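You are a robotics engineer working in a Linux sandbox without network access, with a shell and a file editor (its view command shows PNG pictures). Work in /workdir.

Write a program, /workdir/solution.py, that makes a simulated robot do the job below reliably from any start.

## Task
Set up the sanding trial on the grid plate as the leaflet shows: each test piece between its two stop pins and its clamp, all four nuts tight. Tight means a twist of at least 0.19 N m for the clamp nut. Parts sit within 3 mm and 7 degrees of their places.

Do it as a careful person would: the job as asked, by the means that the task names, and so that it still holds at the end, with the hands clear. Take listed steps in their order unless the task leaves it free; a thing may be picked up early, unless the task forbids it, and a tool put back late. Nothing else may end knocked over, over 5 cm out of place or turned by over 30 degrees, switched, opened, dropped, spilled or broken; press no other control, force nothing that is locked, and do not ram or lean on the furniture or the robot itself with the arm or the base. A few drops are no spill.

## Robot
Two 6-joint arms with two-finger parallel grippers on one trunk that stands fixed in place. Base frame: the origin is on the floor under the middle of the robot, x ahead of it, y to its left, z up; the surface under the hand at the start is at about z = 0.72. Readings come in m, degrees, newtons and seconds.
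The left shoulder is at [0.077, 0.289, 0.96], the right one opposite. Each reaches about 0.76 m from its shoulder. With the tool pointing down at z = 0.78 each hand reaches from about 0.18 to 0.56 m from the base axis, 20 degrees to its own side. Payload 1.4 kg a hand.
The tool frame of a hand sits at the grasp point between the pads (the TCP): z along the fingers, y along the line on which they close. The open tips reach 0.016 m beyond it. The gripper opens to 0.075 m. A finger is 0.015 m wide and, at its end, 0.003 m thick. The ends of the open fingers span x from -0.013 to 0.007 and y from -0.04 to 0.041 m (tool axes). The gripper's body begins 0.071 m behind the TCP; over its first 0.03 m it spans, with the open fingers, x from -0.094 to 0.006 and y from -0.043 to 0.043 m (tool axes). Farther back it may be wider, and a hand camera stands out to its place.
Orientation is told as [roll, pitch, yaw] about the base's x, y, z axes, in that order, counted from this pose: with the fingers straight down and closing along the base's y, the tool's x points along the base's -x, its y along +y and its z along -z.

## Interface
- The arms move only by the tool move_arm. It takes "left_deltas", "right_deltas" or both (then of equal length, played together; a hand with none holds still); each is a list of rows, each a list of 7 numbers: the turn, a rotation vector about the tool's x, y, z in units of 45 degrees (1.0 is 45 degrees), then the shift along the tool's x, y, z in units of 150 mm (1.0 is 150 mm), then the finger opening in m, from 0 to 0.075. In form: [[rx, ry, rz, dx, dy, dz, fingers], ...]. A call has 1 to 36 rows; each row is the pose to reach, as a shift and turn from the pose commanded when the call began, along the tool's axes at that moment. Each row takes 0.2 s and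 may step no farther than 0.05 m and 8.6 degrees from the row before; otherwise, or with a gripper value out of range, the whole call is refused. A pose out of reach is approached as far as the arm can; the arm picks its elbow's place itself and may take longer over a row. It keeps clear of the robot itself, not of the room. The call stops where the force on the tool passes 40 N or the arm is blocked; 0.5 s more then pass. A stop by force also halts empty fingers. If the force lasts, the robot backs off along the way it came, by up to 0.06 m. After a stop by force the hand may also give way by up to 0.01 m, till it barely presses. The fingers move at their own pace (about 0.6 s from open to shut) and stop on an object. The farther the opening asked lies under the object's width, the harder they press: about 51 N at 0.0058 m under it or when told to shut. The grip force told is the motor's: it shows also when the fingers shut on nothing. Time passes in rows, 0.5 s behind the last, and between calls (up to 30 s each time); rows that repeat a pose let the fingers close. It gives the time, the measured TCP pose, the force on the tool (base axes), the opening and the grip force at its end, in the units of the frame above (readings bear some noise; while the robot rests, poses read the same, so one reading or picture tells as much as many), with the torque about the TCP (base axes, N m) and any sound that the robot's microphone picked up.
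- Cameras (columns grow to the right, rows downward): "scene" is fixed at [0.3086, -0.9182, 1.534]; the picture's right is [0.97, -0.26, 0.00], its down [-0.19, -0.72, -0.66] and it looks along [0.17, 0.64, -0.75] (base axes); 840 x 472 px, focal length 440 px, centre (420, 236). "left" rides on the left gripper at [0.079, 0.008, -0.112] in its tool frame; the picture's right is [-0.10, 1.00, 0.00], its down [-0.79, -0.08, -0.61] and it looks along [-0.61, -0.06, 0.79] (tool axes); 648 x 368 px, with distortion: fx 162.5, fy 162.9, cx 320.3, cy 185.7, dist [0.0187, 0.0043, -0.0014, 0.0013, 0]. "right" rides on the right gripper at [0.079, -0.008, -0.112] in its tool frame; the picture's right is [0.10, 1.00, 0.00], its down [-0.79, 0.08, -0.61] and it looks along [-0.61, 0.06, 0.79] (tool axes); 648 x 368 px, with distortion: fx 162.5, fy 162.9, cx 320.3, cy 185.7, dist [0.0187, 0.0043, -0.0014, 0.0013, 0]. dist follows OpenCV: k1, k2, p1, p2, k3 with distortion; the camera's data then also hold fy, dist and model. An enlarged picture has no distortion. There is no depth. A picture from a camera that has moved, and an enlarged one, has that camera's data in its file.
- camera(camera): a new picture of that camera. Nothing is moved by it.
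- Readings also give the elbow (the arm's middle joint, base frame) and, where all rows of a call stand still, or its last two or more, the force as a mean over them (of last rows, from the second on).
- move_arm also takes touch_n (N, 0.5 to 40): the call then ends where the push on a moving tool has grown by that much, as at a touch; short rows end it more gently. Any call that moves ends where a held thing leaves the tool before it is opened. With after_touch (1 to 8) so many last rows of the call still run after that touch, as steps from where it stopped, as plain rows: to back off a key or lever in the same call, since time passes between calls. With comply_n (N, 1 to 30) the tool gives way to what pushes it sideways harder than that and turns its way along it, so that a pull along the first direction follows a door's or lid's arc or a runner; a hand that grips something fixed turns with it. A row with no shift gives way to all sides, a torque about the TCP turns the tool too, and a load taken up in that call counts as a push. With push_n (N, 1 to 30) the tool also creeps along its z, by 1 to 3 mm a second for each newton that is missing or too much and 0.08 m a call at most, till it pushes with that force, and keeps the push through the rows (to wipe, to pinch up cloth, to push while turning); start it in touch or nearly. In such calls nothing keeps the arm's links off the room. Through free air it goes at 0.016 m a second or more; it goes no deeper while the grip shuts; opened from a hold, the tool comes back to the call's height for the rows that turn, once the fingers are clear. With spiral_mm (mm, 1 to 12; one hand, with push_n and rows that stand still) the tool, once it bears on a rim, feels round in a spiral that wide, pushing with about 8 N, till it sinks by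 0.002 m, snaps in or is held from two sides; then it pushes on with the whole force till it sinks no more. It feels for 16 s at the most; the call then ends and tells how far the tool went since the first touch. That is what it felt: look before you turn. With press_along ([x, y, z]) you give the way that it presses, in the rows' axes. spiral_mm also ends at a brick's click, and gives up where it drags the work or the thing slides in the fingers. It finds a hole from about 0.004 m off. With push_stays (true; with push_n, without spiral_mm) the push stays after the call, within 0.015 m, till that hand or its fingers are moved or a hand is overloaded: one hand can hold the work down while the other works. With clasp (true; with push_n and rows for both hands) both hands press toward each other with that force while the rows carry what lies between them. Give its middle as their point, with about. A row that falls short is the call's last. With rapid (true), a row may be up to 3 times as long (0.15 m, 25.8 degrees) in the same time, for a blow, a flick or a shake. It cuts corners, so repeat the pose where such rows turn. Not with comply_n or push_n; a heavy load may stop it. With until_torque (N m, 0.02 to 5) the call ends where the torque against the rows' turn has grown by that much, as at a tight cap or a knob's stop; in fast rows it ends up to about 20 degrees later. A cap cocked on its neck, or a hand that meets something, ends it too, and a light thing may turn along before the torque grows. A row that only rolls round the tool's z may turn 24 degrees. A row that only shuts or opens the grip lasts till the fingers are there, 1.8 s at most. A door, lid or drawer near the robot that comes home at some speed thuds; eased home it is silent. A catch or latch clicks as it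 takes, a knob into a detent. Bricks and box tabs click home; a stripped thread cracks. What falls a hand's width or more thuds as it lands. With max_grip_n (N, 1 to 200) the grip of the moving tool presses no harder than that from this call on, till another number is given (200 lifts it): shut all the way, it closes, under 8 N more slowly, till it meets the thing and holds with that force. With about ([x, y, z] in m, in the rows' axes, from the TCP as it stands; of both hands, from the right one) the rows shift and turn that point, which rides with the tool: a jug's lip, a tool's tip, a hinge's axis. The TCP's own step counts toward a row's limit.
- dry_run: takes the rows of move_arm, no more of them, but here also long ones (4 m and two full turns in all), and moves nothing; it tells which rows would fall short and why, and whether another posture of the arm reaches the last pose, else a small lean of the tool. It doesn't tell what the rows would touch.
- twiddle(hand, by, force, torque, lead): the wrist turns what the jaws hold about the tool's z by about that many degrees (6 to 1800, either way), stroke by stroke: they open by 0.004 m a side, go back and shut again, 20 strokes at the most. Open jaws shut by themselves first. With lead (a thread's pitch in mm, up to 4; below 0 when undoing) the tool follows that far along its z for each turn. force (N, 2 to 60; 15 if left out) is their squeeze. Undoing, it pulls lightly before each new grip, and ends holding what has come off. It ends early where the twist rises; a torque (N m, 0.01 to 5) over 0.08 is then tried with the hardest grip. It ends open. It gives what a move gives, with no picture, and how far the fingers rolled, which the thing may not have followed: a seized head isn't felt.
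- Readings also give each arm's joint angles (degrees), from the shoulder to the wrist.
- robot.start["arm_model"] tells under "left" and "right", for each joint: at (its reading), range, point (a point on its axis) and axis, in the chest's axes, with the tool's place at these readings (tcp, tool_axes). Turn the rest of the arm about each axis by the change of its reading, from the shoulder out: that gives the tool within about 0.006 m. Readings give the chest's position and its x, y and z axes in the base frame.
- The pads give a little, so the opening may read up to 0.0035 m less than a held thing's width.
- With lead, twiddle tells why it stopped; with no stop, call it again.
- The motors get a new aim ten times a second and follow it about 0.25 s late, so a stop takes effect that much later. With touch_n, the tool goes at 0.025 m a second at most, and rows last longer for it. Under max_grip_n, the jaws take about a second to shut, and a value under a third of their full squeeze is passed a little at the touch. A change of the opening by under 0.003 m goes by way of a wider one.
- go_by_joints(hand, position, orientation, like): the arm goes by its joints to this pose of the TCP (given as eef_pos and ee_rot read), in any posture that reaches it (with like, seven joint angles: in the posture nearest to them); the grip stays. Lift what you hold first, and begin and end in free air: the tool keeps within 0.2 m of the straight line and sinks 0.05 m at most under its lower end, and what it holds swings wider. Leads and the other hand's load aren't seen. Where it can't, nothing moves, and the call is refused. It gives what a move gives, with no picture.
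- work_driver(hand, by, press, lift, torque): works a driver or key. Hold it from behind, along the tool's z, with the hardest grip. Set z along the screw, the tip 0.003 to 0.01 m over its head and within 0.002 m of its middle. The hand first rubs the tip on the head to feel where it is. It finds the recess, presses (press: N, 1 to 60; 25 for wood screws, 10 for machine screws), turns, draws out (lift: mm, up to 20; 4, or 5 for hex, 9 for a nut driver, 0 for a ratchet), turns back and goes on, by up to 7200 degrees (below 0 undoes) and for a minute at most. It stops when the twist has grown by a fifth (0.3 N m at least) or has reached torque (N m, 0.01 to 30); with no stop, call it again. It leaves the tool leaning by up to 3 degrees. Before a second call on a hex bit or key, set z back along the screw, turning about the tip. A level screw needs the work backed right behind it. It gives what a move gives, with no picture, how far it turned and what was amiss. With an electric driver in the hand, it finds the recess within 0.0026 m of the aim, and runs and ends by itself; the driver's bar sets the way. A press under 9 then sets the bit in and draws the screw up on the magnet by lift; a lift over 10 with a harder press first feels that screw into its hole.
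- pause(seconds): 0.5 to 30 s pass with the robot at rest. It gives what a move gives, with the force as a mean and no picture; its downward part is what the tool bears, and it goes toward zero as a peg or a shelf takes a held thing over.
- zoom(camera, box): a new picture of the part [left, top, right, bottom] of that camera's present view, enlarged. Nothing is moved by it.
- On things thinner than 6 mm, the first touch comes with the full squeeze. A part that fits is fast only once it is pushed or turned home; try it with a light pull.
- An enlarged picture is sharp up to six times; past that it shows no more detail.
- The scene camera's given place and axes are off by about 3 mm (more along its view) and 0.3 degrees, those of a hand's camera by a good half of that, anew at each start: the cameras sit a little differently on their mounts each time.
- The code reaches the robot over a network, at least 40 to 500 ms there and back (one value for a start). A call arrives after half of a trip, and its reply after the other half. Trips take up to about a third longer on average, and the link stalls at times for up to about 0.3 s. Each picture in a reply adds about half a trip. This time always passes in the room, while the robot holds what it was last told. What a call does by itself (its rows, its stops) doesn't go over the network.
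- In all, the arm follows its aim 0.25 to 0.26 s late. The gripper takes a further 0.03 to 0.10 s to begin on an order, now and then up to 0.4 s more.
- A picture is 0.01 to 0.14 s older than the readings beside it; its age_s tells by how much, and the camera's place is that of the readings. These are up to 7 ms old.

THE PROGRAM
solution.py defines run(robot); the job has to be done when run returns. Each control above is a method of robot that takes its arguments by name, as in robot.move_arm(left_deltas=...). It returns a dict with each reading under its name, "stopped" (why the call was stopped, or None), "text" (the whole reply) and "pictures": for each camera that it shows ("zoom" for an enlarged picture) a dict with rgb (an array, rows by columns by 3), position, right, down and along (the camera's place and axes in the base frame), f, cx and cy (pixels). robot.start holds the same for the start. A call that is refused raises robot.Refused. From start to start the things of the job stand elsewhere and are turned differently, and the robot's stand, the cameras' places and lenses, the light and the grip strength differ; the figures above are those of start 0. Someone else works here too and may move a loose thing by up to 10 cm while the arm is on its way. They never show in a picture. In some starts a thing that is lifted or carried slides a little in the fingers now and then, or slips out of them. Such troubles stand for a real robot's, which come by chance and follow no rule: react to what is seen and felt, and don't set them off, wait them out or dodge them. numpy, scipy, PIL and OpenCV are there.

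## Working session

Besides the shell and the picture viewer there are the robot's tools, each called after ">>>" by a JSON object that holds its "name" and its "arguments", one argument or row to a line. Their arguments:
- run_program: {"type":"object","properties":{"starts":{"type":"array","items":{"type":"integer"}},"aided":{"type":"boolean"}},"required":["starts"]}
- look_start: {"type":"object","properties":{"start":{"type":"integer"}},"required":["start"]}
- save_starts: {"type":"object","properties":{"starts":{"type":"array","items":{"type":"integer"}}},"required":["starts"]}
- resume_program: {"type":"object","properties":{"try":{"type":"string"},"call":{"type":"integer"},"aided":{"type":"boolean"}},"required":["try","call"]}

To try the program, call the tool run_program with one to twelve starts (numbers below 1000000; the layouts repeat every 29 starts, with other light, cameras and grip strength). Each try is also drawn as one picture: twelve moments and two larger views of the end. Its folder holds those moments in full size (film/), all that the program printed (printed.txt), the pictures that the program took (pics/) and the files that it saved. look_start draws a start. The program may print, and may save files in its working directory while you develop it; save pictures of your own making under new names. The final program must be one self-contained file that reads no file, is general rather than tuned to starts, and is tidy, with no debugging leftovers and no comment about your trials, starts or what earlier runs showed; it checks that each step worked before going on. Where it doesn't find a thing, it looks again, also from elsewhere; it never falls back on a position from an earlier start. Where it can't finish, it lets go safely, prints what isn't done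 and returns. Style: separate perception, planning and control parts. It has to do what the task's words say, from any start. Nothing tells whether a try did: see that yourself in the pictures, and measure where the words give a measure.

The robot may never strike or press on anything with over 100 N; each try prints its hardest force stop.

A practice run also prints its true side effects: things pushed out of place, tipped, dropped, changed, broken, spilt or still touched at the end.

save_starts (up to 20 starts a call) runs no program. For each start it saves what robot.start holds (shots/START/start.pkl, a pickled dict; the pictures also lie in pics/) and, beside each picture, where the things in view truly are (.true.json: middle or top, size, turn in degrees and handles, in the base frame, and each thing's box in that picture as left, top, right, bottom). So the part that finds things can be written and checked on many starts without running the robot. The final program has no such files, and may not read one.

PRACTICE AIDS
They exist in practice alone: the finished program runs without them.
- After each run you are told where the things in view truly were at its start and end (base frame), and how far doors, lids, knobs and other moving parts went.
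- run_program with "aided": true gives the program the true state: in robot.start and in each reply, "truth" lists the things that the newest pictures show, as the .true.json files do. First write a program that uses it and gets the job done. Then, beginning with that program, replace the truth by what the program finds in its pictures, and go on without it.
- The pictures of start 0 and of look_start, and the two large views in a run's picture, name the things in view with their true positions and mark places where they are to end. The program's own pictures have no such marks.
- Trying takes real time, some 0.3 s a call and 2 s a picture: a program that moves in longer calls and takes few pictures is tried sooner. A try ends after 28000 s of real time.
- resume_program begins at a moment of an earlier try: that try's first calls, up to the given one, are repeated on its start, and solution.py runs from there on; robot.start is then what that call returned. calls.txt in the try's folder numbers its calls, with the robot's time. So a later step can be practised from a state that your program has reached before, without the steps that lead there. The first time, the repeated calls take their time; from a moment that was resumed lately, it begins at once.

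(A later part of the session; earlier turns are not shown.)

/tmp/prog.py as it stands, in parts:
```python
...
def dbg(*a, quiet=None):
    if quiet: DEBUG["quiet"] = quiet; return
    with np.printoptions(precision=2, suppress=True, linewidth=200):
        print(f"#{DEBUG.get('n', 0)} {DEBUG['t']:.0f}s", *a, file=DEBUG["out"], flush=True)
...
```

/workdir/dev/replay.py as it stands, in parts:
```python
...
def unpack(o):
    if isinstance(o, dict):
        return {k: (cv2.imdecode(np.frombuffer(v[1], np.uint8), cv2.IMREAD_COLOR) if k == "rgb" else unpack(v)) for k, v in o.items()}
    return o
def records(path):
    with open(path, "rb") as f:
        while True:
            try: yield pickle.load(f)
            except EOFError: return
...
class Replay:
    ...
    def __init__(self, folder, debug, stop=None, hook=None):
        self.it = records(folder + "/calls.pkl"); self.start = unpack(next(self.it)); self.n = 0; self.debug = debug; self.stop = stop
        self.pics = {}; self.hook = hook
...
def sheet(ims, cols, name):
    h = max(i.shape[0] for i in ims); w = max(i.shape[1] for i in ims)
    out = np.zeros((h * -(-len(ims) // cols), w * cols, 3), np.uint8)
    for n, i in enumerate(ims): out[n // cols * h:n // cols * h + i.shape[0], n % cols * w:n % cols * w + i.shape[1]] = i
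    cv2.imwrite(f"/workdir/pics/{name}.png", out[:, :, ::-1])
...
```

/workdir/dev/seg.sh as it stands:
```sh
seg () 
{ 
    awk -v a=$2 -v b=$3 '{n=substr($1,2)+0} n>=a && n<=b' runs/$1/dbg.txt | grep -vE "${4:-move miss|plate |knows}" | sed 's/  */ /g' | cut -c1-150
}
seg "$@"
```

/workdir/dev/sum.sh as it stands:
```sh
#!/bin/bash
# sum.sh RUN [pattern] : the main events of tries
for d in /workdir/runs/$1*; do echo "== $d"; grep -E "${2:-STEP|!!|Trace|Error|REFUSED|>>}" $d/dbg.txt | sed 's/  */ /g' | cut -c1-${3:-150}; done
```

>>> {"name": "run_program", "arguments": {
  "starts": [12,13,6,7]
}}

```text
start 12: the program ran to its end; ended at 1836 s after 1171 calls; force stops 0; side effects: none; picture: runs/032_start12/film.png
truly, at the start (base frame, m): beech test piece middle [0.269, 0.15, 0.734], turned -106.0 degrees; stop pin middle [0.571, -0.215, 0.743], turned -108.0 degrees; stop pin middle [0.559, -0.253, 0.743], turned -108.0 degrees; side clamp middle [0.221, -0.32, 0.725], turned -104.0 degrees; primed test piece middle [0.253, 0.237, 0.734], turned -84.0 degrees; stop pin middle [0.546, -0.291, 0.743], turned -108.0 degrees; stop pin middle [0.534, -0.329, 0.743], turned -108.0 degrees; side clamp middle [0.266, -0.452, 0.725], turned -86.0 degrees; brass test piece middle [0.57, 0.036, 0.734], turned -52.0 degrees; stop pin middle [0.609, -0.227, 0.743], turned -108.0 degrees; stop pin middle [0.597, -0.265, 0.743], turned -108.0 degrees; side clamp middle [0.304, -0.324, 0.725], turned -84.0 degrees; lacquered test piece middle [0.449, 0.142, 0.734], turned -69.0 degrees; stop pin middle [0.584, -0.303, 0.743], turned -108.0 degrees; stop pin middle [0.572, -0.341, 0.743], turned -108.0 degrees; side clamp middle [0.452, -0.347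, 0.725], turned -2.0 degrees
truly, at the end (base frame, m): beech test piece middle [0.389, 0.044, 0.75], turned -90.0 degrees; side clamp middle [0.297, -0.148, 0.741], turned -91.0 degrees; primed test piece middle [0.374, -0.053, 0.75], turned -90.0 degrees; stop pin middle [0.462, 0.027, 0.738], turned -45.0 degrees; side clamp middle [0.298, -0.053, 0.741], turned -91.0 degrees; brass test piece middle [0.342, -0.149, 0.75], turned -90.0 degrees; stop pin middle [0.398, -0.26, 0.738], turned -120.0 degrees; stop pin middle [0.398, -0.228, 0.738], turned -104.0 degrees; side clamp middle [0.297, 0.044, 0.741], turned -92.0 degrees; lacquered test piece middle [0.358, -0.244, 0.75], turned -90.0 degrees; stop pin middle [0.366, -0.164, 0.738], turned -89.0 degrees; side clamp middle [0.298, -0.244, 0.741], turned -91.0 degrees; clamp nut middle [0.288, 0.044, 0.754], turned 87.0 degrees; clamp nut middle [0.288, -0.052, 0.754], turned 53.0 degrees; clamp nut middle [0.288, -0.148, 0.754], turned 84.0 degrees; clamp nut middle [0.288, -0.244, 0.754], turned 58.0 degrees

start 13: the program ran to its end; ended at 987 s after 815 calls; force stops 11, the hardest at 44 N; side effects: tf nut3 is still touched; picture: runs/032_start13/film.png
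truly, at the start (base frame, m): beech test piece middle [0.274, 0.11, 0.734], turned -68.0 degrees; stop pin middle [0.457, -0.422, 0.743], turned -117.0 degrees; stop pin middle [0.439, -0.458, 0.743], turned -117.0 degrees; side clamp middle [0.19, -0.423, 0.725], turned -106.0 degrees; primed test piece middle [0.304, 0.258, 0.734], turned -92.0 degrees; stop pin middle [0.422, -0.493, 0.743], turned -117.0 degrees; stop pin middle [0.404, -0.529, 0.743], turned -117.0 degrees; side clamp middle [0.183, -0.527, 0.725], turned -94.0 degrees; brass test piece middle [0.484, 0.03, 0.734], turned -65.0 degrees; stop pin middle [0.493, -0.44, 0.743], turned -117.0 degrees; stop pin middle [0.475, -0.476, 0.743], turned -117.0 degrees; side clamp middle [0.324, -0.392, 0.725], turned -85.0 degrees; lacquered test piece middle [0.498, 0.199, 0.734], turned 160.0 degrees; stop pin middle [0.457, -0.511, 0.743], turned -117.0 degrees; stop pin middle [0.439, -0.547, 0.743], turned -117.0 degrees; side clamp middle [0.26, -0.499, 0.725], turned -76.0 degrees
truly, at the end (base frame, m): beech test piece middle [0.34, -0.006, 0.75], turned -90.0 degrees; side clamp middle [0.247, -0.006, 0.741], turned -90.0 degrees; primed test piece middle [0.324, -0.103, 0.75], turned -90.0 degrees; side clamp middle [0.248, -0.198, 0.741], turned -90.0 degrees; brass test piece middle [0.291, -0.197, 0.75], turned -90.0 degrees; stop pin middle [0.316, -0.182, 0.738], turned -75.0 degrees; stop pin middle [0.316, -0.214, 0.738], turned -75.0 degrees; side clamp middle [0.248, -0.102, 0.741], turned -90.0 degrees; lacquered test piece middle [0.308, -0.293, 0.75], turned 90.0 degrees; stop pin middle [0.348, -0.278, 0.738], turned -82.0 degrees; stop pin middle [0.348, -0.31, 0.738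], turned -75.0 degrees; side clamp middle [0.248, -0.294, 0.741], turned -90.0 degrees; clamp nut middle [0.181, -0.596, 0.728], turned 73.0 degrees; clamp nut middle [0.308, -0.601, 0.728], turned -53.0 degrees; clamp nut middle [0.245, -0.587, 0.728], turned -79.0 degrees; clamp nut middle [0.238, -0.006, 0.754], turned 9.0 degrees
Stopped: the left arm was stopped in row 5 (left hand): the force on the tool passed its limit at 41 N (the readings are from after the stop); the commanded pose is now the measured one
Stopped: the left arm was stopped in row 5 (left hand): the force on the tool passed its limit at 40 N (the readings are from after the stop); the commanded pose is now the measured one
Stopped: the left arm was stopped in row 3 (left hand): the force on the tool passed its limit at 44 N (the readings are from after the stop); the commanded pose is now the measured one
Not done: nut at A
Not done: nut at B
Not done: nut at C
Not done: nut at D

start 6: the program ran to its end; ended at 1686 s after 1099 calls; force stops 0; side effects: none; picture: runs/032_start6/film.png
truly, at the start (base frame, m): beech test piece middle [0.313, 0.003, 0.734], turned -86.0 degrees; stop pin middle [0.563, -0.511, 0.743], turned -109.0 degrees; stop pin middle [0.55, -0.549, 0.743], turned -109.0 degrees; side clamp middle [0.251, -0.414, 0.725], turned -82.0 degrees; primed test piece middle [0.322, 0.133, 0.734], turned -126.0 degrees; stop pin middle [0.538, -0.586, 0.743], turned -109.0 degrees; stop pin middle [0.525, -0.624, 0.743], turned -109.0 degrees; side clamp middle [0.29, -0.545, 0.725], turned -72.0 degrees; brass test piece middle [0.468, 0.02, 0.734], turned -84.0 degrees; stop pin middle [0.601, -0.523, 0.743], turned -109.0 degrees; stop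 pin middle [0.588, -0.561, 0.743], turned -109.0 degrees; side clamp middle [0.333, -0.478, 0.725], turned -91.0 degrees; lacquered test piece middle [0.533, 0.114, 0.734], turned -71.0 degrees; stop pin middle [0.576, -0.599, 0.743], turned -109.0 degrees; stop pin middle [0.563, -0.637, 0.743], turned -109.0 degrees; side clamp middle [0.363, -0.574, 0.725], turned -104.0 degrees
truly, at the end (base frame, m): beech test piece middle [0.44, -0.106, 0.75], turned -90.0 degrees; stop pin middle [0.512, -0.09, 0.738], turned -59.0 degrees; stop pin middle [0.512, -0.122, 0.738], turned -60.0 degrees; side clamp middle [0.348, -0.107, 0.741], turned -91.0 degrees; primed test piece middle [0.424, -0.202, 0.75], turned 90.0 degrees; stop pin middle [0.48, -0.186, 0.738], turned -60.0 degrees; stop pin middle [0.416, -0.282, 0.738], turned -75.0 degrees; side clamp middle [0.347, -0.299, 0.741], turned -91.0 degrees; brass test piece middle [0.391, -0.297, 0.75], turned -90.0 degrees; stop pin middle [0.48, -0.218, 0.738], turned -75.0 degrees; stop pin middle [0.416, -0.314, 0.738], turned -90.0 degrees; side clamp middle [0.348, -0.202, 0.741], turned -91.0 degrees; lacquered test piece middle [0.408, -0.395, 0.75], turned -90.0 degrees; stop pin middle [0.448, -0.378, 0.738], turned -90.0 degrees; stop pin middle [0.448, -0.41, 0.738], turned -75.0 degrees; side clamp middle [0.348, -0.394, 0.741], turned -91.0 degrees

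start 7: the program ran to its end; ended at 1690 s after 1183 calls; force stops 0; side effects: none; picture: runs/032_start7/film.png
truly, at the start (base frame, m): beech test piece middle [0.27, 0.135, 0.734], turned -95.0 degrees; stop pin middle [0.509, -0.352, 0.743], turned -78.0 degrees; stop pin middle [0.518, -0.391, 0.743], turned -78.0 degrees; side clamp middle [0.212, -0.371, 0.725], turned -113.0 degrees; primed test piece middle [0.327, 0.277, 0.734], turned -77.0 degrees; stop pin middle [0.526, -0.43, 0.743], turned -78.0 degrees; stop pin middle [0.534, -0.469, 0.743], turned -78.0 degrees; side clamp middle [0.213, -0.475, 0.725], turned -74.0 degrees; brass test piece middle [0.428, 0.157, 0.734], turned -105.0 degrees; stop pin middle [0.549, -0.344, 0.743], turned -78.0 degrees; stop pin middle [0.557, -0.383, 0.743], turned -78.0 degrees; side clamp middle [0.414, -0.33, 0.725], turned -69.0 degrees; lacquered test piece middle [0.584, 0.241, 0.734], turned -164.0 degrees; stop pin middle [0.565, -0.422, 0.743], turned -78.0 degrees; stop pin middle [0.573, -0.461, 0.743], turned -78.0 degrees; side clamp middle [0.312, -0.475, 0.725], turned -9.0 degrees
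truly, at the end (base frame, m): beech test piece middle [0.39, 0.043, 0.75], turned -90.0 degrees; stop pin middle [0.462, 0.028, 0.738], turned -30.0 degrees; stop pin middle [0.43, -0.036, 0.738], turned -30.0 degrees; side clamp middle [0.298, 0.044, 0.741], turned -91.0 degrees; primed test piece middle [0.374, -0.051, 0.75], turned -90.0 degrees; stop pin middle [0.43, -0.068, 0.738], turned -15.0 degrees; stop pin middle [0.366, -0.164, 0.738], turned -45.0 degrees; side clamp middle [0.298, -0.052, 0.741], turned -91.0 degrees; brass test piece middle [0.341, -0.148, 0.75], turned -90.0 degrees; stop pin middle [0.462, 0.06, 0.738], turned -30.0 degrees; stop pin middle [0.366, -0.132, 0.738], turned -44.0 degrees; side clamp middle [0.298, -0.245, 0.741], turned -92.0 degrees; lacquered test piece middle [0.357, -0.244, 0.75], turned 89.0 degrees; stop pin middle [0.398, -0.228, 0.738], turned -59.0 degrees; stop pin middle [0.398, -0.26, 0.738], turned -45.0 degrees; side clamp middle [0.297, -0.148, 0.741], turned -91.0 degrees
```

```bash
cd /workdir; dev/sum.sh 032 '!!|Trace|Error|REFUSED|measured (clamp|.* test)|stroke True|turns' 130 | cut -c1-140; . dev/seg.sh 032_start13 700 780 'move miss|plate |knows' | head -120
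```

```text
== /workdir/runs/032_start12
#351 423s measured beech test piece [-1.1 0.16 -0.2 -0. -0.05 -0.35] 0.88
#385 465s !! the primed test piece slipped out of the fingers
#418 498s measured primed test piece [ 0.75 -0.64 -0.1 -0.01 0.05 -0.14] 0.79
#423 511s !! the brass test piece is not where it was seen
#463 560s measured brass test piece [ 1.24 -0.78 -0.48 0.04 0.01 -0.37] 0.98
#499 606s measured lacquered test piece [ 1.03 -0.19 -0.34 -0.02 -0.12 -0.33] 0.86
#550 668s measured clamp [ 0.33 0.06 -1.33 0.04 -0.14 -1.46] 0.83
#581 706s measured clamp [ 0.11 -0.42 0.31 0.11 -0.01 -0.5 ] 0.86
#619 749s measured clamp [ 0.27 0.29 -0.92 0.05 -0.02 -0.86] 0.88
#648 785s measured clamp [ 0.48 -0.19 -0.25 0.16 -0.12 -1.2 ] 0.92
#661 800s turns [156. -54.]
#674 823s turns [150.99 -54.01]
#774 1043s stroke True 0.0 [ 0.15 0.12 1.1 0.4 -0.09] [2.5 2.4 0. ] 0.0232
#792 1063s turns [151.77 -63.23]
#807 1088s turns [151.76 -63.24]
#905 1306s stroke True 0.0 [ 0.08 -0.3 -1.28 -0.44 0.71] [-1.2 -2.2 1.1] 0.0238
#925 1329s turns [152.88 -82.12]
#940 1355s turns [152.88 -82.12]
#1035 1567s stroke True 0.1 [ 0.3 0.1 -0.93 -0. 0.13] [-1.2 -1.2 0.8] 0.0232
#1056 1590s turns [ 137.93 -102.07]
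#1071 1613s turns [ 137.95 -102.05]
#1165 1826s stroke True 0.0 [ 0.17 0.32 -0.08 -0.18 0.2 ] [-1.2 0.8 3.5] 0.0232
== /workdir/runs/032_start13
#299 344s !! the beech test piece slipped out of the fingers
#333 384s measured beech test piece [ 0.37 -0.33 -0.04 -0. -0.02 0.35] 0.95
#365 417s measured primed test piece [ 0.24 -0.65 -0.04 -0.01 0.05 -0.41] 0.85
#393 443s measured brass test piece [-0.07 0.44 -0.18 -0.06 -0.09 -0.02] 0.79
#441 488s measured lacquered test piece [-0. 0.19 -0.35 0.07 -0.04 -0.12] 0.9
#499 555s measured clamp [-0.35 -0.46 -0.25 0.11 -0.02 -0.14] 0.89
#530 587s measured clamp [-0.27 0.23 0.37 0.08 -0.03 -0.28] 0.87
#561 619s measured clamp [ 0.18 0.31 -0.45 0.09 0.02 -0.05] 0.88
#591 649s measured clamp [ 0.1 -0.3 0.02 0.13 -0.06 -0.08] 0.9
#623 681s turns [ 83.2 -66.8]
#765 926s stroke True 0.0 [ 0.51 -0.24 -1.63 0.26 -0.53] [-4.1 -5.8 -0.3] 0.023
#770 930s !! the nut does not sit well
#784 949s turns [ 59.28 -85.72]
#786 952s !! the left arm was stopped in row 5 (left hand): the force on the tool passed its limit at 40 N (the readings are from 
#789 956s !! the left arm was stopped in row 5 (left hand): the force on the tool passed its limit at 42 N (the readings are from 
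#792 959s !! the left arm was stopped in row 5 (left hand): the force on the tool passed its limit at 42 N (the readings are from 
#795 962s !! the left arm was stopped in row 5 (left hand): the force on the tool passed its limit at 40 N (the readings are from 
#798 966s !! the left arm was stopped in row 5 (left hand): the force on the tool passed its limit at 40 N (the readings are from 
#801 970s !! the left arm was stopped in row 5 (left hand): the force on the tool passed its limit at 40 N (the readings are from 
#804 973s !! the left arm was stopped in row 5 (left hand): the force on the tool passed its limit at 40 N (the readings are from 
#807 977s !! the left arm was stopped in row 5 (left hand): the force on the tool passed its limit at 41 N (the readings are from 
#810 980s !! the left arm was stopped in row 5 (left hand): the force on the tool passed its limit at 41 N (the readings are from 
== /workdir/runs/032_start6
#358 418s measured beech test piece [ 0.57 0.13 -0.13 0. 0.03 -0.06] 0.98
#387 453s measured primed test piece [ 0.43 0.36 0.03 -0. 0.05 -0.04] 0.86
#416 485s measured brass test piece [-0.19 0.7 -0.43 0.03 0.01 -0.4 ] 0.88
#457 528s measured lacquered test piece [ 0.95 -0.88 -0.4 0.02 -0.11 0.11] 0.89
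#513 595s measured clamp [ 0.97 -0.18 -0.93 0.05 -0.11 -1.41] 0.94
#551 635s measured clamp [ 0.45 0.18 -0.28 0.09 -0.18 -1.19] 0.95
#581 669s measured clamp [ 0.33 -0.48 -0.95 0.04 -0.12 -1.37] 0.9
#612 702s measured clamp [ 0.93 -0. -0.5 0.13 -0.15 -0.95] 0.93
#625 716s turns [151.79 -78.21]
#646 747s turns [151.8 -78.2]
#734 946s stroke True 0.0 [ 0.58 -0.34 -1.03 0.04 -0.15] [-1.5 -1.3 2.3] 0.0239
#752 967s turns [135.88 -94.12]
#769 995s turns [135.89 -94.11]
#856 1195s stroke True 0.0 [ 0.09 -0.26 -1.24 -0.01 0.06] [1.2 1.2 0. ] 0.0232
#876 1217s turns [ 115.87 -119.13]
#891 1243s turns [ 115.87 -119.13]
#974 1438s stroke True 0.3 [ 0.15 -0.01 -0.31 0.19 -0.21] [-0.7 1. 2.1] 0.0239
#995 1461s turns [ 95.66 -139.34]
#1008 1481s turns [ 95.66 -134.34]
#1093 1678s stroke True 0.6 [-1.85 -0.12 0.34 0.15 0.56] [-5.2 0.6 3.9] 0.0232
== /workdir/runs/032_start7
#149 185s !! the stop pin does not sit well
#393 429s measured beech test piece [ 0.38 -1.08 -0. -0. -0.04 -0.18] 0.92
#436 467s measured primed test piece [ 0.39 1.08 -0.06 -0.02 0.05 -0.25] 0.83
#464 494s measured brass test piece [-0.23 0.09 -0.45 -0.01 -0.01 0.35] 0.78
#517 560s measured lacquered test piece [ 0.64 1.13 -0.44 -0.01 -0.06 0.19] 0.96
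#573 620s measured clamp [ 0.1 -0.08 0.23 0.06 -0.08 -1.36] 0.73
#601 652s measured clamp [ 0.43 -0.31 0.49 0.07 -0.18 -1.38] 0.74
#632 684s measured clamp [ 0.14 0.03 -0.45 -0.06 -0.03 -1.16] 0.89
#663 714s measured clamp [ 0.84 0.02 0.31 0.14 -0.2 -1.44] 0.78
#676 727s turns [146. -54.]
#693 750s turns [145.99 -59.01]
#792 951s stroke True 0.0 [ 1.58 -0.21 -0.84 0.44 -0.29] [ 1.7 2.7 -0.2] 0.0231
#810 970s turns [146.93 -68.07]
#827 994s turns [146.93 -68.07]
#925 1198s stroke True 0.0 [-0.15 -0.35 -1.21 -0.08 0.56] [-2.1 -1.6 0.6] 0.0236
#945 1221s turns [148.29 -81.71]
#962 1247s turns [148.29 -81.71]
#1049 1439s stroke True 0.0 [-0.88 -0.76 -1.09 -0.07 0.34] [-2. -2. 1.1] 0.0236
#1068 1457s turns [ 133.72 -101.28]
#1089 1485s turns [ 133.75 -101.25]
#1177 1681s stroke True 0.0 [ 0.52 -0.02 -0.28 -0.04 0.28] [1.6 0.8 1.6] 0.0233
#704 819s measured nut [ 0.01 0.13 1.76 -0.01 0.02 0. ] 0.59
#705 820s settle [ 0.54 0.55 0.09 0.13 -0.03 0.09] [0.3 0.6 0.5]
#707 822s twist 79 [-0.18 0.1 0.08] [-1.2 -1.1 0.8]
#708 827s twist -66 [ 0.15 -0.15 0.03] [0.7 0.1 0.2]
#708 827s stroke False 2.0 [-0.94 1.2 1.24 0.13 0.29] [0.7 0.1 0.2] 0.023
#713 835s measured nut [-0.01 -0.13 1.72 -0.01 0.01 -0. ] 0.6
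#714 836s settle [ 0.07 -0.09 1.19 0.04 0.06 0.01] [0.9 1.6 0.2]
#716 838s twist 79 [ 0.22 -0.05 0.07] [-1.2 -2.3 0.9]
#717 843s twist -67 [-0.18 -0.06 0.03] [ 2.2 2. -0.4]
#717 843s stroke False 1.6 [-0.34 0.34 -0.59 0.25 -0.12] [ 2.2 2. -0.4] 0.023
#722 851s measured nut [ 0.06 -0.09 1.18 -0.01 0.04 -0. ] 0.64
#723 852s settle [ 0.43 1.12 0.13 0.23 0.13 -0.03] [-0.9 -1.4 0.9]
#724 853s settle [ 0.49 0.85 0.24 0.12 -0.15 -0.17] [-1.1 -0.7 0.7]
#726 856s twist 78 [0.05 0. 0.02] [-1.9 -3.3 1.6]
#727 860s twist -66 [ 0.03 -0.1 0. ] [1.2 0.2 0.4]
#727 860s stroke False 1.1 [-0.96 1.89 0.07 0.27 0.11] [1.2 0.2 0.4] 0.023
#732 868s measured nut [-0.13 -0.1 0.63 -0.01 0.06 0. ] 0.67
#733 870s settle [0.11 0.61 0.7 0.01 0.05 0.09] [-3.9 -8.3 2.7]
#735 872s twist 78 [-0.19 0.08 0.05] [-1.3 1.4 0.4]
#736 877s twist -66 [-0.14 -0.15 0.01] [ 2. 2.1 -0.2]
#736 877s stroke False 0.6 [-0.76 1.71 -1.32 0.32 0.2 ] [ 2. 2.1 -0.2] 0.023
#741 884s measured nut [-0.11 0.36 -0.33 -0.01 0.02 -0. ] 0.51
#742 885s settle [ 0.05 0.62 -0.26 0.11 0.13 -0.04] [-0.6 -0.3 2.2]
#744 888s twist 79 [-0.12 -0.39 0.07] [-6. -5.3 -0.1]
#745 892s twist -66 [-0.05 0.32 0.1 ] [ 6.5 4.2 -4.6]
#745 892s stroke False 0.0 [-0.93 1.84 -1.27 0.16 0.16] [ 6.5 4.2 -4.6] 0.023
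#750 900s measured nut [ 0.12 -0.05 -0.28 -0.01 0.05 -0. ] 0.57
#751 902s settle [ 0.77 0.27 1.35 0.17 -0.29 -0.12] [-0.7 -1. 0.5]
#752 902s settle [-0.6 -0.07 -0.02 -0.01 0.21 -0.02] [ 3.6 9.2 -2.5]
#754 905s twist 79 [ 0.03 -0.06 0.08] [-1.3 -2.8 1.2]
#755 910s twist -66 [ 0.06 -0.16 -0.01] [ 2.4 0.6 -0.4]
#755 910s stroke False 0.0 [-0.59 0.44 -1.17 -0.03 0.03] [ 2.4 0.6 -0.4] 0.023
#760 917s measured nut [ 0. -0.12 -0.79 -0.01 0.04 -0. ] 0.69
#761 919s settle [ 0.94 -0.21 0.58 0.22 -0.03 -0.27] [-1.2 -0.7 0.9]
#763 921s twist 78 [-0.19 -0.04 0.05] [-0.1 -0.2 0.2]
#764 924s >> move_arm ['stopped in row 11 (right hand): the torque grew by the amount asked; the commanded pose is now the measured one']
#764 924s twist 6 [ 0.02 -0.09 -0.03] [-1.9 -0.8 -0.5]
#765 926s twist 1 [ 0.2 -0.07 0.42] [-4.1 -5.8 -0.3]
#765 926s stroke True 0.0 [ 0.51 -0.24 -1.63 0.26 -0.53] [-4.1 -5.8 -0.3] 0.023
#770 930s measured nut [ 1.09 -0.02 -2.41 0.01 -0.02 -0. ] 0.49
#770 930s !! the nut does not sit well
#770 930s STEP nut A
#771 936s leg left final cost 0.8 tilts [-10, -10] yaws -15 -30 width 25 39
#776 941s spot [-0.62 -0.73 0.12 0.03 0. -0. ] 0.64 z 7.7
#778 943s spot [-0.11 0.29 0.8 0.08 -0.03 0. ] 0.6 z 8.5
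#779 945s settle [ 0.6 -0.76 0.37 -0.08 -0.11 -0.04] [ 0.3 -0.1 0.6]
#780 945s spot [-0.14 0.46 0.24 0.09 -0.03 0. ] 0.6 z 8.8
```

View /workdir/runs/032_start13/film.png

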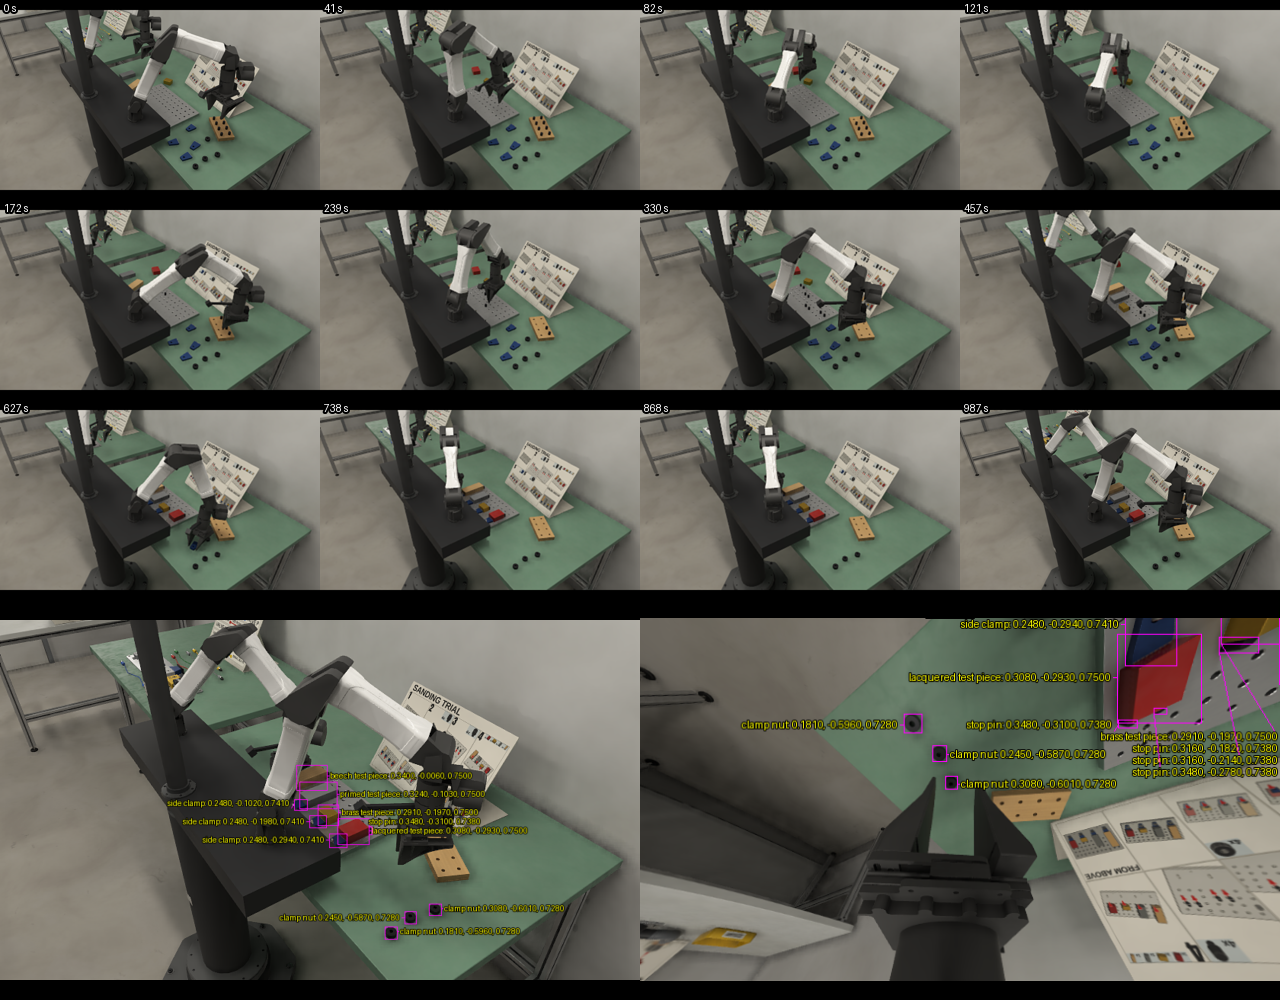

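```bash
cd /workdir && . dev/seg.sh 032_start12 352 395 'plate |knows' | head -60; echo; . dev/seg.sh 032_start13 286 310 'plate |knows'; echo; . dev/seg.sh 032_start7 120 175 'plate |move miss'
```

```text
#354 428s move miss [-0.06 -2.39 0.7 0.23 0.13 -0. ] way 235 [ 1.5 -1.6 -1.6]
#356 428s spot [-0.09 -0.33 -0.6 0. 0.01 -0.12] 0.95 z -16.6
#357 431s move miss [-1.52 0.11 -0.54 -0.03 -0.18 0.18] way 25 [0.3 0.1 0.7]
#358 431s spot [-0.08 0.26 -0.17 -0.01 0.01 0.03] 0.95 z -16.8
#359 433s move miss [-2.2 0.79 0.22 0.04 0.21 0.13] way 26 [-2. -0.5 0.6]
#359 433s settle [ 2.2 -0.71 -0.22 -0.04 -0.21 -0.11] [-2. -0.5 0.6]
#360 434s move miss [ 0.09 0.36 -1.18 -0.21 -0.11 -0.19] way 2 [ 1.3 0.6 -0.5]
#360 434s settle [-0.09 -0.35 1.18 0.22 0.11 0.2 ] [ 1.3 0.6 -0.5]
#361 434s spot [ 0.18 -0.2 0.31 0. -0.03 -0.03] 0.92 z -16.5
#362 436s closed 0.0495 [ 0.1 0.1 -0.3]
#363 436s hold [-0.05 0.08 -0.04 0.47 -0.47 -0.1 ] 0.97
#364 440s move miss [ 0.21 1.18 1.92 -0.11 0.19 -0.31] way 57 [-0.3 -0.7 -2.8]
#364 440s lifted 0.0495 [-0.3 -0.7 -2.8]
#365 442s move miss [-0.15 0.02 -0.54 -0.14 0.25 0.24] way 40 [-1.8 1. -0.5]
#367 442s hold [-0.01 -0.05 0.01 -0.08 -0.07 0.01] 1.0
#368 445s move miss [-0.83 -0.18 1.73 -0.08 0.37 0.03] way 48 [-1.5 1.6 0.1]
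#369 447s move miss [-0.81 -0.26 3.52 0.21 0.34 -0.2 ] way 13 [-6. 2.7 6.3]
#369 447s sink -4 [-1.91 -0.4 -0.43 0.12 0.71 -0.16] [-6. 2.7 6.3]
#372 452s move miss [ 0.36 0.49 -1.43 0. -0.36 0.01] way 51 [-0.5 0.7 -1.2]
#372 452s leg left final cost 0.3 tilts [0, 0] yaws -30 0 width 50 64
#375 454s move miss [ 1.76 0.32 -0.38 0.37 -0.25 0.15] way 5 [ 1.8 -1.4 -0.4]
#377 454s spot [ 0.87 -0.72 -0.13 0.01 0.04 0.01] 0.92 z -16.2
#378 456s move miss [-0.5 1.03 0.51 0.18 -0.39 -0.02] way 23 [-0.2 1.1 1.3]
#379 456s spot [-1.1 0.91 -0.43 0.01 0.02 -0.03] 0.97 z -16.6
#380 459s move miss [ 0.82 0.55 -0.12 -0.13 -0.12 -0.03] way 25 [ 0.1 -0.9 0.2]
#380 459s settle [-0.58 0.06 0.13 0.13 0.11 0.19] [ 0.1 -0.9 0.2]
#381 459s spot [ 0.13 0.13 0.39 0.01 0.03 -0.05] 0.94 z -16.2
#382 460s closed 0.0495 [-0.5 -0.7 0.5]
#383 460s hold [-1.03 0.13 -0.65 -0.22 -0.25 -0.14] 0.97
#384 464s >> move_arm ['stopped in row 12 (left hand): the held thing left the tool; the commanded pose is now the measured one']
#385 465s !! the primed test piece slipped out of the fingers
#385 465s STEP primed test piece B
#386 466s move miss [ 0.05 0.61 0.23 -0.24 0.07 0.15] way 11 [-0.2 0.3 -0.9]
#387 466s leg left final cost 0.1 tilts [0, 0] yaws -25 0 width 50 64
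#390 469s move miss [-0.96 0.25 -0.68 0.1 0.21 -0.15] way 14 [-0.1 -0.7 0.6]
#392 469s spot [-0.16 -0.21 -0.59 0. 0.02 0.08] 0.97 z -16.7
#393 471s move miss [-1.73 0.3 -0. 0.23 0. -0.06] way 23 [-0.8 -0.2 0.6]
#394 471s spot [ 0.04 0.2 0.17 0.01 0.02 -0.02] 0.96 z -16.5
#395 473s move miss [-1.7 1.02 -0.92 0.25 0.52 -0.06] way 24 [-1.9 0.2 0.8]
#395 473s settle [ 1.65 -1.01 0.89 -0.24 -0.51 0.05] [-1.9 0.2 0.8]

#286 330s move miss [ 0.32 -0.4 -0.18 -0.37 -0.17 -0.2 ] way 284 [ 0.6 -0.3 -0.8]
#286 330s leg left final cost 0.3 tilts [-10, -10] yaws 22 0 width 50 64
#289 335s move miss [-0.7 0.77 -1.54 0.33 -0.23 -0.17] way 450 [ 3.2 0.2 -0.1]
#291 335s spot [ 0.3 -0.31 -0.83 -0.02 0.01 -0.03] 0.97 z -16.9
#292 337s move miss [-2.16 2.27 -0.76 0.19 0.33 0.15] way 23 [-4.1 2.1 2. ]
#293 337s spot [-0.68 0.49 -0.21 -0.04 0.07 0.14] 0.94 z -17.2
#294 339s move miss [-1.09 0.59 0.23 0.18 0.33 -0.28] way 25 [-2.2 -0.5 1. ]
#294 339s settle [ 0.99 -0.61 -0.27 -0.18 -0.33 0.2 ] [-2.2 -0.5 1. ]
#295 339s spot [ 0.69 -0.13 1.1 0. -0.01 -0.04] 0.94 z -16.1
#296 340s closed 0.0496 [0. 0.1 0.9]
#297 340s hold [ 0.51 0.12 -0. 0.43 -0.49 -0.03] 0.9
#298 343s >> move_arm ['stopped in row 9 (left hand): the held thing left the tool; the commanded pose is now the measured one']
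#299 344s !! the beech test piece slipped out of the fingers
#299 344s STEP beech test piece A
#300 345s move miss [ 0.16 0.19 -0.48 -0.09 -0.04 -0.01] way 15 [-0.8 -0.7 -1.4]
#301 348s move miss [ 0.7 -1.47 0.37 -0.29 -0.14 0.02] way 16 [ 2.9 -1. -0.5]
#303 353s move miss [-0.2 2.25 0.77 0.31 0.1 -0.17] way 453 [ 0.5 -0.7 -1.6]
#303 353s leg right final cost 0.8 tilts [0, 0] yaws 22 0 width 50 64
#306 359s move miss [-0.08 -0.6 -2.75 -0.06 0.61 -0.16] way 659 [-1.4 -2.9 -0.7]
#308 359s spot [-0.01 -0.05 -0.74 -0.01 0.01 0.02] 0.84 z -16.9
#309 362s move miss [-0.23 -2.05 -1.37 -0.41 0. 0.16] way 21 [ -8.8 -15. 2.3]
#310 362s spot [-0.64 -0.66 0.11 -0.02 0.04 0.04] 0.88 z -16.8

#120 156s settle [-0.02 -0.61 -0.01 -0.08 -0.46 -0.11] [-5.8 0.2 0.4]
#121 156s spot [-0.13 0.29 0.31 0.03 -0.02 0. ] 0.92 z 3.8
#122 157s closed 0.0112 [-3.5 0.5 1.2]
#123 157s hold [-0.18 -0.02 0.15 -0.16 -0.15 0.1 ] 0.92
#124 160s lifted 0.0112 [ 0.1 0.2 -1.6]
#127 164s hold [-0.05 0.02 -0.02 0.2 -0.99 0. ] 0.86
#129 167s line up 7 [ 3.62 1.61 1.38 0.74 -0.92 -0.15] [-2.3 -1.4 0.1]
#131 168s line up 3 [ 0.09 0.23 -3.75 -0.02 0.02 -0.01] [-3.5 -2.2 -0.8]
#132 171s sink 4 [ 0.05 -0.8 10.02 -0.04 0.05 -0.3 ] [0.2 0. 3.8]
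#134 172s hold [ 0.22 -0.11 -0.52 0.67 -1.09 0.02] 0.77
#136 173s line up 7 [-1.59 -0.42 -8.7 0.01 0.36 0.24] [-0.3 -1. 0.5]
#138 175s line up 3 [ 1.22 0.33 -0.48 0.12 -0.59 -0.05] [-2.2 -2.5 0. ]
#140 176s line up 0 [ 0.65 -0.68 -1.16 -0.01 -0.33 -0.13] [-6.1 -6.6 0.6]
#142 177s line up -0.7 [-0.79 -0.1 -1.79 0.14 0.17 -0.09] [12.6 8.9 -2.6]
#143 180s sink 4 [ 0.63 -0.49 2.61 -0.15 -0.47 0.09] [0.2 0.2 1. ]
#144 181s sink -3 [ 1.25 -0.55 -1.43 -0.14 -0.63 0.12] [0.5 1.6 2.3]
#149 185s measured stop pin [ 0.63 0.21 -2.02 0.04 -0.03 0. ] 0.89
#149 185s !! the stop pin does not sit well
#149 185s STEP stop pin B
#149 185s leg right final cost 0.0 tilts [0, 0] yaws 15 45 width 13 27
#154 189s spot [ 0.58 -0.1 -0.72 0.02 -0.03 -0. ] 0.91 z -2.7
#156 191s spot [ 0.18 0.4 0.11 0.03 -0.01 0. ] 0.93 z -2.6
#157 193s settle [ 0.1 0.38 1.67 -0.01 -0.09 0.15] [ 9.4 7.7 -1.8]
#158 194s settle [-0.12 -0.05 0.47 -0.1 -0.11 0.01] [-1.6 -1.7 -0.7]
#159 194s spot [ 0.37 -0.29 0.04 0.03 -0.03 -0. ] 0.9 z -2.6
#160 195s closed 0.0112 [1.5 0.9 0.2]
#161 195s hold [ 0.07 0.11 -0.34 0.19 0.25 0.02] 0.94
#162 199s lifted 0.0112 [ 0.3 0.1 -1.6]
#165 201s hold [ 0.15 -0.02 -0.37 -0.14 -0.9 -0.06] 0.69
#167 204s line up 7 [ 1.56 1.56 -4.64 0.4 -0.25 -0.23] [-0.2 -0.3 -2.3]
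#169 205s line up 3 [ 0.55 0.98 -0.33 0.25 -0.04 -0.06] [0.9 1. 0.5]
#171 206s line up 0 [-1.47 -0.09 0.46 -0.2 0.13 0.17] [1. 0.7 0. ]
#173 208s line up -0.7 [ 1.9 1.25 2.88 0.13 -0.25 0. ] [ 2.8 1.7 -0.4]
#175 209s line up 7 [-1.45 -1.59 -9.34 -0.22 0.23 -0.03] [-0.3 -1.5 -1.9]
```

```bash
cd /workdir && cat > dev/stats.py <<'EOF'
import sys, glob, re, numpy as np, collections
np.set_printoptions(precision=2, suppress=True, linewidth=200)
S = collections.defaultdict(list)
for pat in sys.argv[1:]:
  for d in sorted(glob.glob(f'/workdir/runs/{pat}*')):
    cur = None
    for l in open(d + '/dbg.txt'):
        w = l.split()
        if len(w) < 3: continue
        v = re.search(r'\[([^\]]*)\]', l)
        def vec(): return np.array(v.group(1).split(), float)
        if w[2] == 'STEP':
            kind = 'piece' if 'test' in l else w[-2]
            cur = dict(run=d[-11:], n=w[0], holds=[], lines=0, sinks=[], laid=[], meas=None, spots=[]); S[kind].append(cur)
        elif cur is None: continue
        elif w[2] == 'hold': cur['holds'].append(np.r_[vec(), float(w[-1])])
        elif w[2] == 'line': cur['lines'] += 1; cur['last'] = vec()
        elif w[2] == 'sink': cur['sinks'].append((int(w[3]), vec(), cur.get('last')))
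        elif w[2] == 'laid': cur['laid'].append(vec())
        elif w[2] == 'measured': cur['meas'] = vec()
for kind, L in S.items():
    mouth = {'pin': 4, 'clamp': 12, 'nut': 2}.get(kind)
    tries = [sum(s[0] == mouth for s in c['sinks']) if mouth else len(c['laid']) for c in L]
    print(kind, len(L), 'tries', np.bincount(tries), 'line-ups', np.mean([c['lines'] for c in L]).round(1))
    for k in range(4):
        H = np.array([c['holds'][k] for c in L if len(c['holds']) > k])
        if len(H): print('   hold', k, len(H), 'mean', H.mean(0), 'sd', H.std(0))
    M = np.array([c['meas'] for c in L if c['meas'] is not None]); print('   meas', M.mean(0), M.std(0), 'min z', M[:, 2].min(), 'max z', M[:, 2].max())
    if mouth:
        F = np.array([c['sinks'][-1][1] for c in L if c['sinks']]); print('   last sink', F.mean(0), F.std(0))
        for c, t in zip(L, tries):
            if t > 2: print('    hard', c['run'], c['n'], t)
EOF
python3 dev/stats.py 032 029_start3 029_start5 029_start14
```

```text
pin 58 tries [ 1 43 12  2] line-ups 5.0
   hold 0 57 mean [-0.18 -0.07 -0.03  0.22 -0.04 -0.06  0.92] sd [0.62 0.1  0.47 0.35 0.23 0.2  0.11]
   hold 1 57 mean [ 0.33 -0.02 -0.56 -0.13 -0.2   0.07  0.83] sd [0.27 0.05 0.4  0.4  0.7  0.22 0.06]
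   hold 2 14 mean [ 0.17 -0.06 -0.33  0.03 -0.13  0.03  0.84] sd [0.26 0.1  0.53 0.5  0.45 0.13 0.05]
   hold 3 2 mean [ 0.12  0.01 -0.21 -0.01 -0.17  0.13  0.87] sd [0.04 0.01 0.08 0.1  0.07 0.06 0.  ]
   meas [ 0.38 -0.03 -0.32  0.03 -0.01  0.  ] [0.2  0.29 0.6  0.02 0.02 0.  ] min z -2.02 max z 0.55
   last sink [-0.14 -0.16  0.05 -0.06 -0.09 -0.01] [0.74 0.47 0.64 0.19 0.26 0.14]
    hard 032_start12 #83 3
    hard /032_start6 #274 3
piece 34 tries [ 3 20  6  3  1  1] line-ups 4.5
   hold 0 33 mean [ 0.01  0.    0.12  0.06 -0.11  0.    0.95] sd [0.66 0.13 0.53 0.16 0.27 0.16 0.09]
   hold 1 32 mean [-0.05 -0.    0.11  0.05 -0.05 -0.02  0.95] sd [0.1  0.08 0.21 0.22 0.32 0.08 0.06]
   hold 2 32 mean [-0.11 -0.01  0.   -0.02  0.03 -0.02  0.93] sd [0.2  0.07 0.23 0.27 0.26 0.16 0.1 ]
   hold 3 12 mean [-0.02  0.05  0.03 -0.08  0.   -0.06  0.89] sd [0.04 0.07 0.12 0.19 0.06 0.11 0.15]
   meas [-0.32 -0.05 -0.2  -0.   -0.01 -0.11] [1.09 0.69 0.18 0.04 0.05 0.44] min z -0.52 max z 0.12
clamp 32 tries [ 2 26  1  2  0  0  0  0  1] line-ups 5.7
   hold 0 32 mean [ 0.28  0.28 -0.49 -1.07  0.39 -1.01  0.81] sd [0.66 0.27 0.92 0.78 1.53 0.59 0.06]
   hold 1 30 mean [ 0.09  0.02 -0.4  -0.23 -0.08 -0.08  0.83] sd [0.37 0.1  0.86 0.59 0.97 0.37 0.1 ]
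   hold 2 8 mean [-0.16 -0.07  0.17 -0.05 -4.02  0.02  0.83] sd [0.56 0.4  1.05 0.81 4.62 0.98 0.08]
   hold 3 7 mean [-0.09  0.   -0.44 -0.53 -0.22 -0.18  0.73] sd [0.4  0.22 0.57 0.81 2.41 0.79 0.24]
   meas [ 0.4  -0.13 -0.45  0.09 -0.12 -1.05] [0.34 0.26 0.48 0.05 0.06 0.48] min z -1.33 max z 0.49
   last sink [ 0.56  0.06  1.04  0.04 -0.05  0.05] [0.75 0.59 4.09 0.16 0.26 0.23]
    hard /029_start3 #566 3
    hard /029_start5 #651 3
    hard 029_start14 #540 8
nut 34 tries [ 9 25] line-ups 2.7
   hold 0 26 mean [-0.3   0.07 -0.05 -0.2  -0.14 -0.07  0.8 ] sd [0.5  0.09 0.51 0.32 0.26 0.34 0.07]
   hold 1 25 mean [-0.17  0.02  0.21 -0.04 -0.11  0.02  0.82] sd [0.13 0.07 0.2  0.34 0.28 0.23 0.05]
   hold 2 1 mean [ 0.14  0.11  0.07 -0.14  0.01 -0.01  0.83] sd [0. 0. 0. 0. 0. 0. 0.]
   hold 3 1 mean [-0.06  0.    0.   -0.44  0.05  0.36  0.73] sd [0. 0. 0. 0. 0. 0. 0.]
   meas [-0.09 -0.21  0.11  0.01 -0.    0.  ] [0.34 0.28 0.62 0.02 0.02 0.  ] min z -2.41 max z 0.8
   last sink [-0.27  0.46  5.66  0.11  0.01 -0.02] [0.42 0.27 0.31 0.19 0.17 0.16]
```

```bash
cd /workdir && cat dev/show.py | head -60; for r in 032_start12:418 032_start13:365 032_start6:387 032_start7:436; do grep -n "camera" runs/${r%:*}/calls.txt | awk -F'[: ]+' -v n=${r#*:} '$2>=n-1 && $2<=n+40' | head -5; done; head -5 runs/032_start12/calls.txt
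```

```text
"""show.py RUN call call ... : replays a try with its own source and draws the fits made on these pictures."""
import sys; sys.path.insert(0,'/workdir/dev')
from replay import *
import io, contextlib
def collect(folder, want, current="current" in sys.argv):
    m = program() if current else program(source=folder + "/solution.py")
    got = {}; m.DEBUG["out"] = open("/tmp/show.txt", "w")
    look, refine = m.Arm.look, m.refine
    def look2(self, *a, **k):
        v = look(self, *a, **k); v.n = m.DEBUG["n"]
        if want(v.n): got[v.n] = {"view": v, "fits": [], "tool": self.pose, "opening": self.opening, "arm": self}
        return v
    def refine2(view, thing, *a, **k):
        r = refine(view, thing, *a, **k)
        if getattr(view, "n", None) in got: got[view.n]["fits"].append((view, m.Thing(thing.kind, thing.pose.copy()), m.Thing(r.kind, r.pose.copy(), r.score)))
        return r
    m.Arm.look, m.refine = look2, refine2
    return m, got
if __name__ == "__main__":
    folder = sorted(glob.glob("/workdir/runs/" + sys.argv[1] + "*"))[0]; calls = [int(a) for a in sys.argv[2:] if a.isdigit()]
    m, got = collect(folder, lambda n: n in calls)
    with contextlib.redirect_stdout(io.StringIO()):
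        try: m._run(Replay(folder, m.DEBUG, stop=max(calls)))
        except (End, m.Trouble) as e: pass
    ims = []
    for n in calls:
        if n not in got: print("no picture at", n); continue
        g = got[n]; v = g["view"]; im = draw(v, [], gamma=.65)
        if "raw" not in sys.argv:
            hid = g["fits"][-1][0].hidden if len(g["fits"]) == 1 else v.hidden
            cv2.drawContours(im, cv2.findContours(hid, cv2.RETR_LIST, cv2.CHAIN_APPROX_NONE)[0], -1, (0, 200, 255), 1)
            for vv, a, b in g["fits"]:
                draw(vv, a.solids, im, colour=(255, 255, 0)); draw(vv, b.solids, im, colour=(255, 0, 255) if b.score > .55 else (255, 0, 0))
        if "studs" in sys.argv: draw(v, [t.solids[0] for t in m.Bench().studs], im, colour=(0, 255, 0))
        cv2.putText(im, str(n) + (" %.2f" % g["fits"][0][2].score if len(g["fits"]) == 1 else ""), (5, 20), 0, 0.7, (255, 255, 0), 2); ims.append(im)
    sheet(ims, 2 if len(ims) > 1 else 1, "show")
417:417 497.9 s camera
423:423 510.8 s camera
428:428 522.6 s camera
441:441 539.3 s camera
445:445 543.1 s camera
364:364 417.2 s camera
369:369 421.1 s camera
379:379 432.8 s camera
383:383 435.8 s camera
385:385 437.1 s camera
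386:386 453.6 s camera
391:391 457.4 s camera
402:402 472.1 s camera
406:406 476.0 s camera
408:408 477.4 s camera
435:435 467.0 s camera
440:440 470.1 s camera
450:450 482.1 s camera
454:454 485.5 s camera
456:456 486.8 s camera
1 2.1 s move_arm
2 4.1 s move_arm
3 4.3 s zoom
4 4.7 s camera
5 7.5 s move_arm
```

```bash
cd /workdir && cat > dev/pics.py <<'EOF'
"""pics.py RUN:call ... : the raw pictures of recorded calls on one sheet."""
import sys; sys.path.insert(0,'/workdir/dev')
from replay import *
ims = []
for a in sys.argv[1:]:
    run, calls = a.split(':'); calls = [int(c) for c in calls.split(',')]
    it = records(sorted(glob.glob(f'/workdir/runs/{run}*'))[0] + '/calls.pkl'); next(it)
    for n, (name, kw, r) in enumerate(it, 1):
        if n in calls:
            im = list(unpack(r)['pictures'].values())[0]['rgb'].copy()
            cv2.putText(im, f'{run[-7:]}:{n}', (5, 20), 0, 0.6, (255, 255, 0), 2); ims.append(im)
        if n >= max(calls): break
sheet(ims, 2, 'show')
EOF
python3 dev/pics.py 032_start12:417,441 032_start13:379 032_start6:402 032_start7:450 029_start3:447
```

```text
(no output)
```

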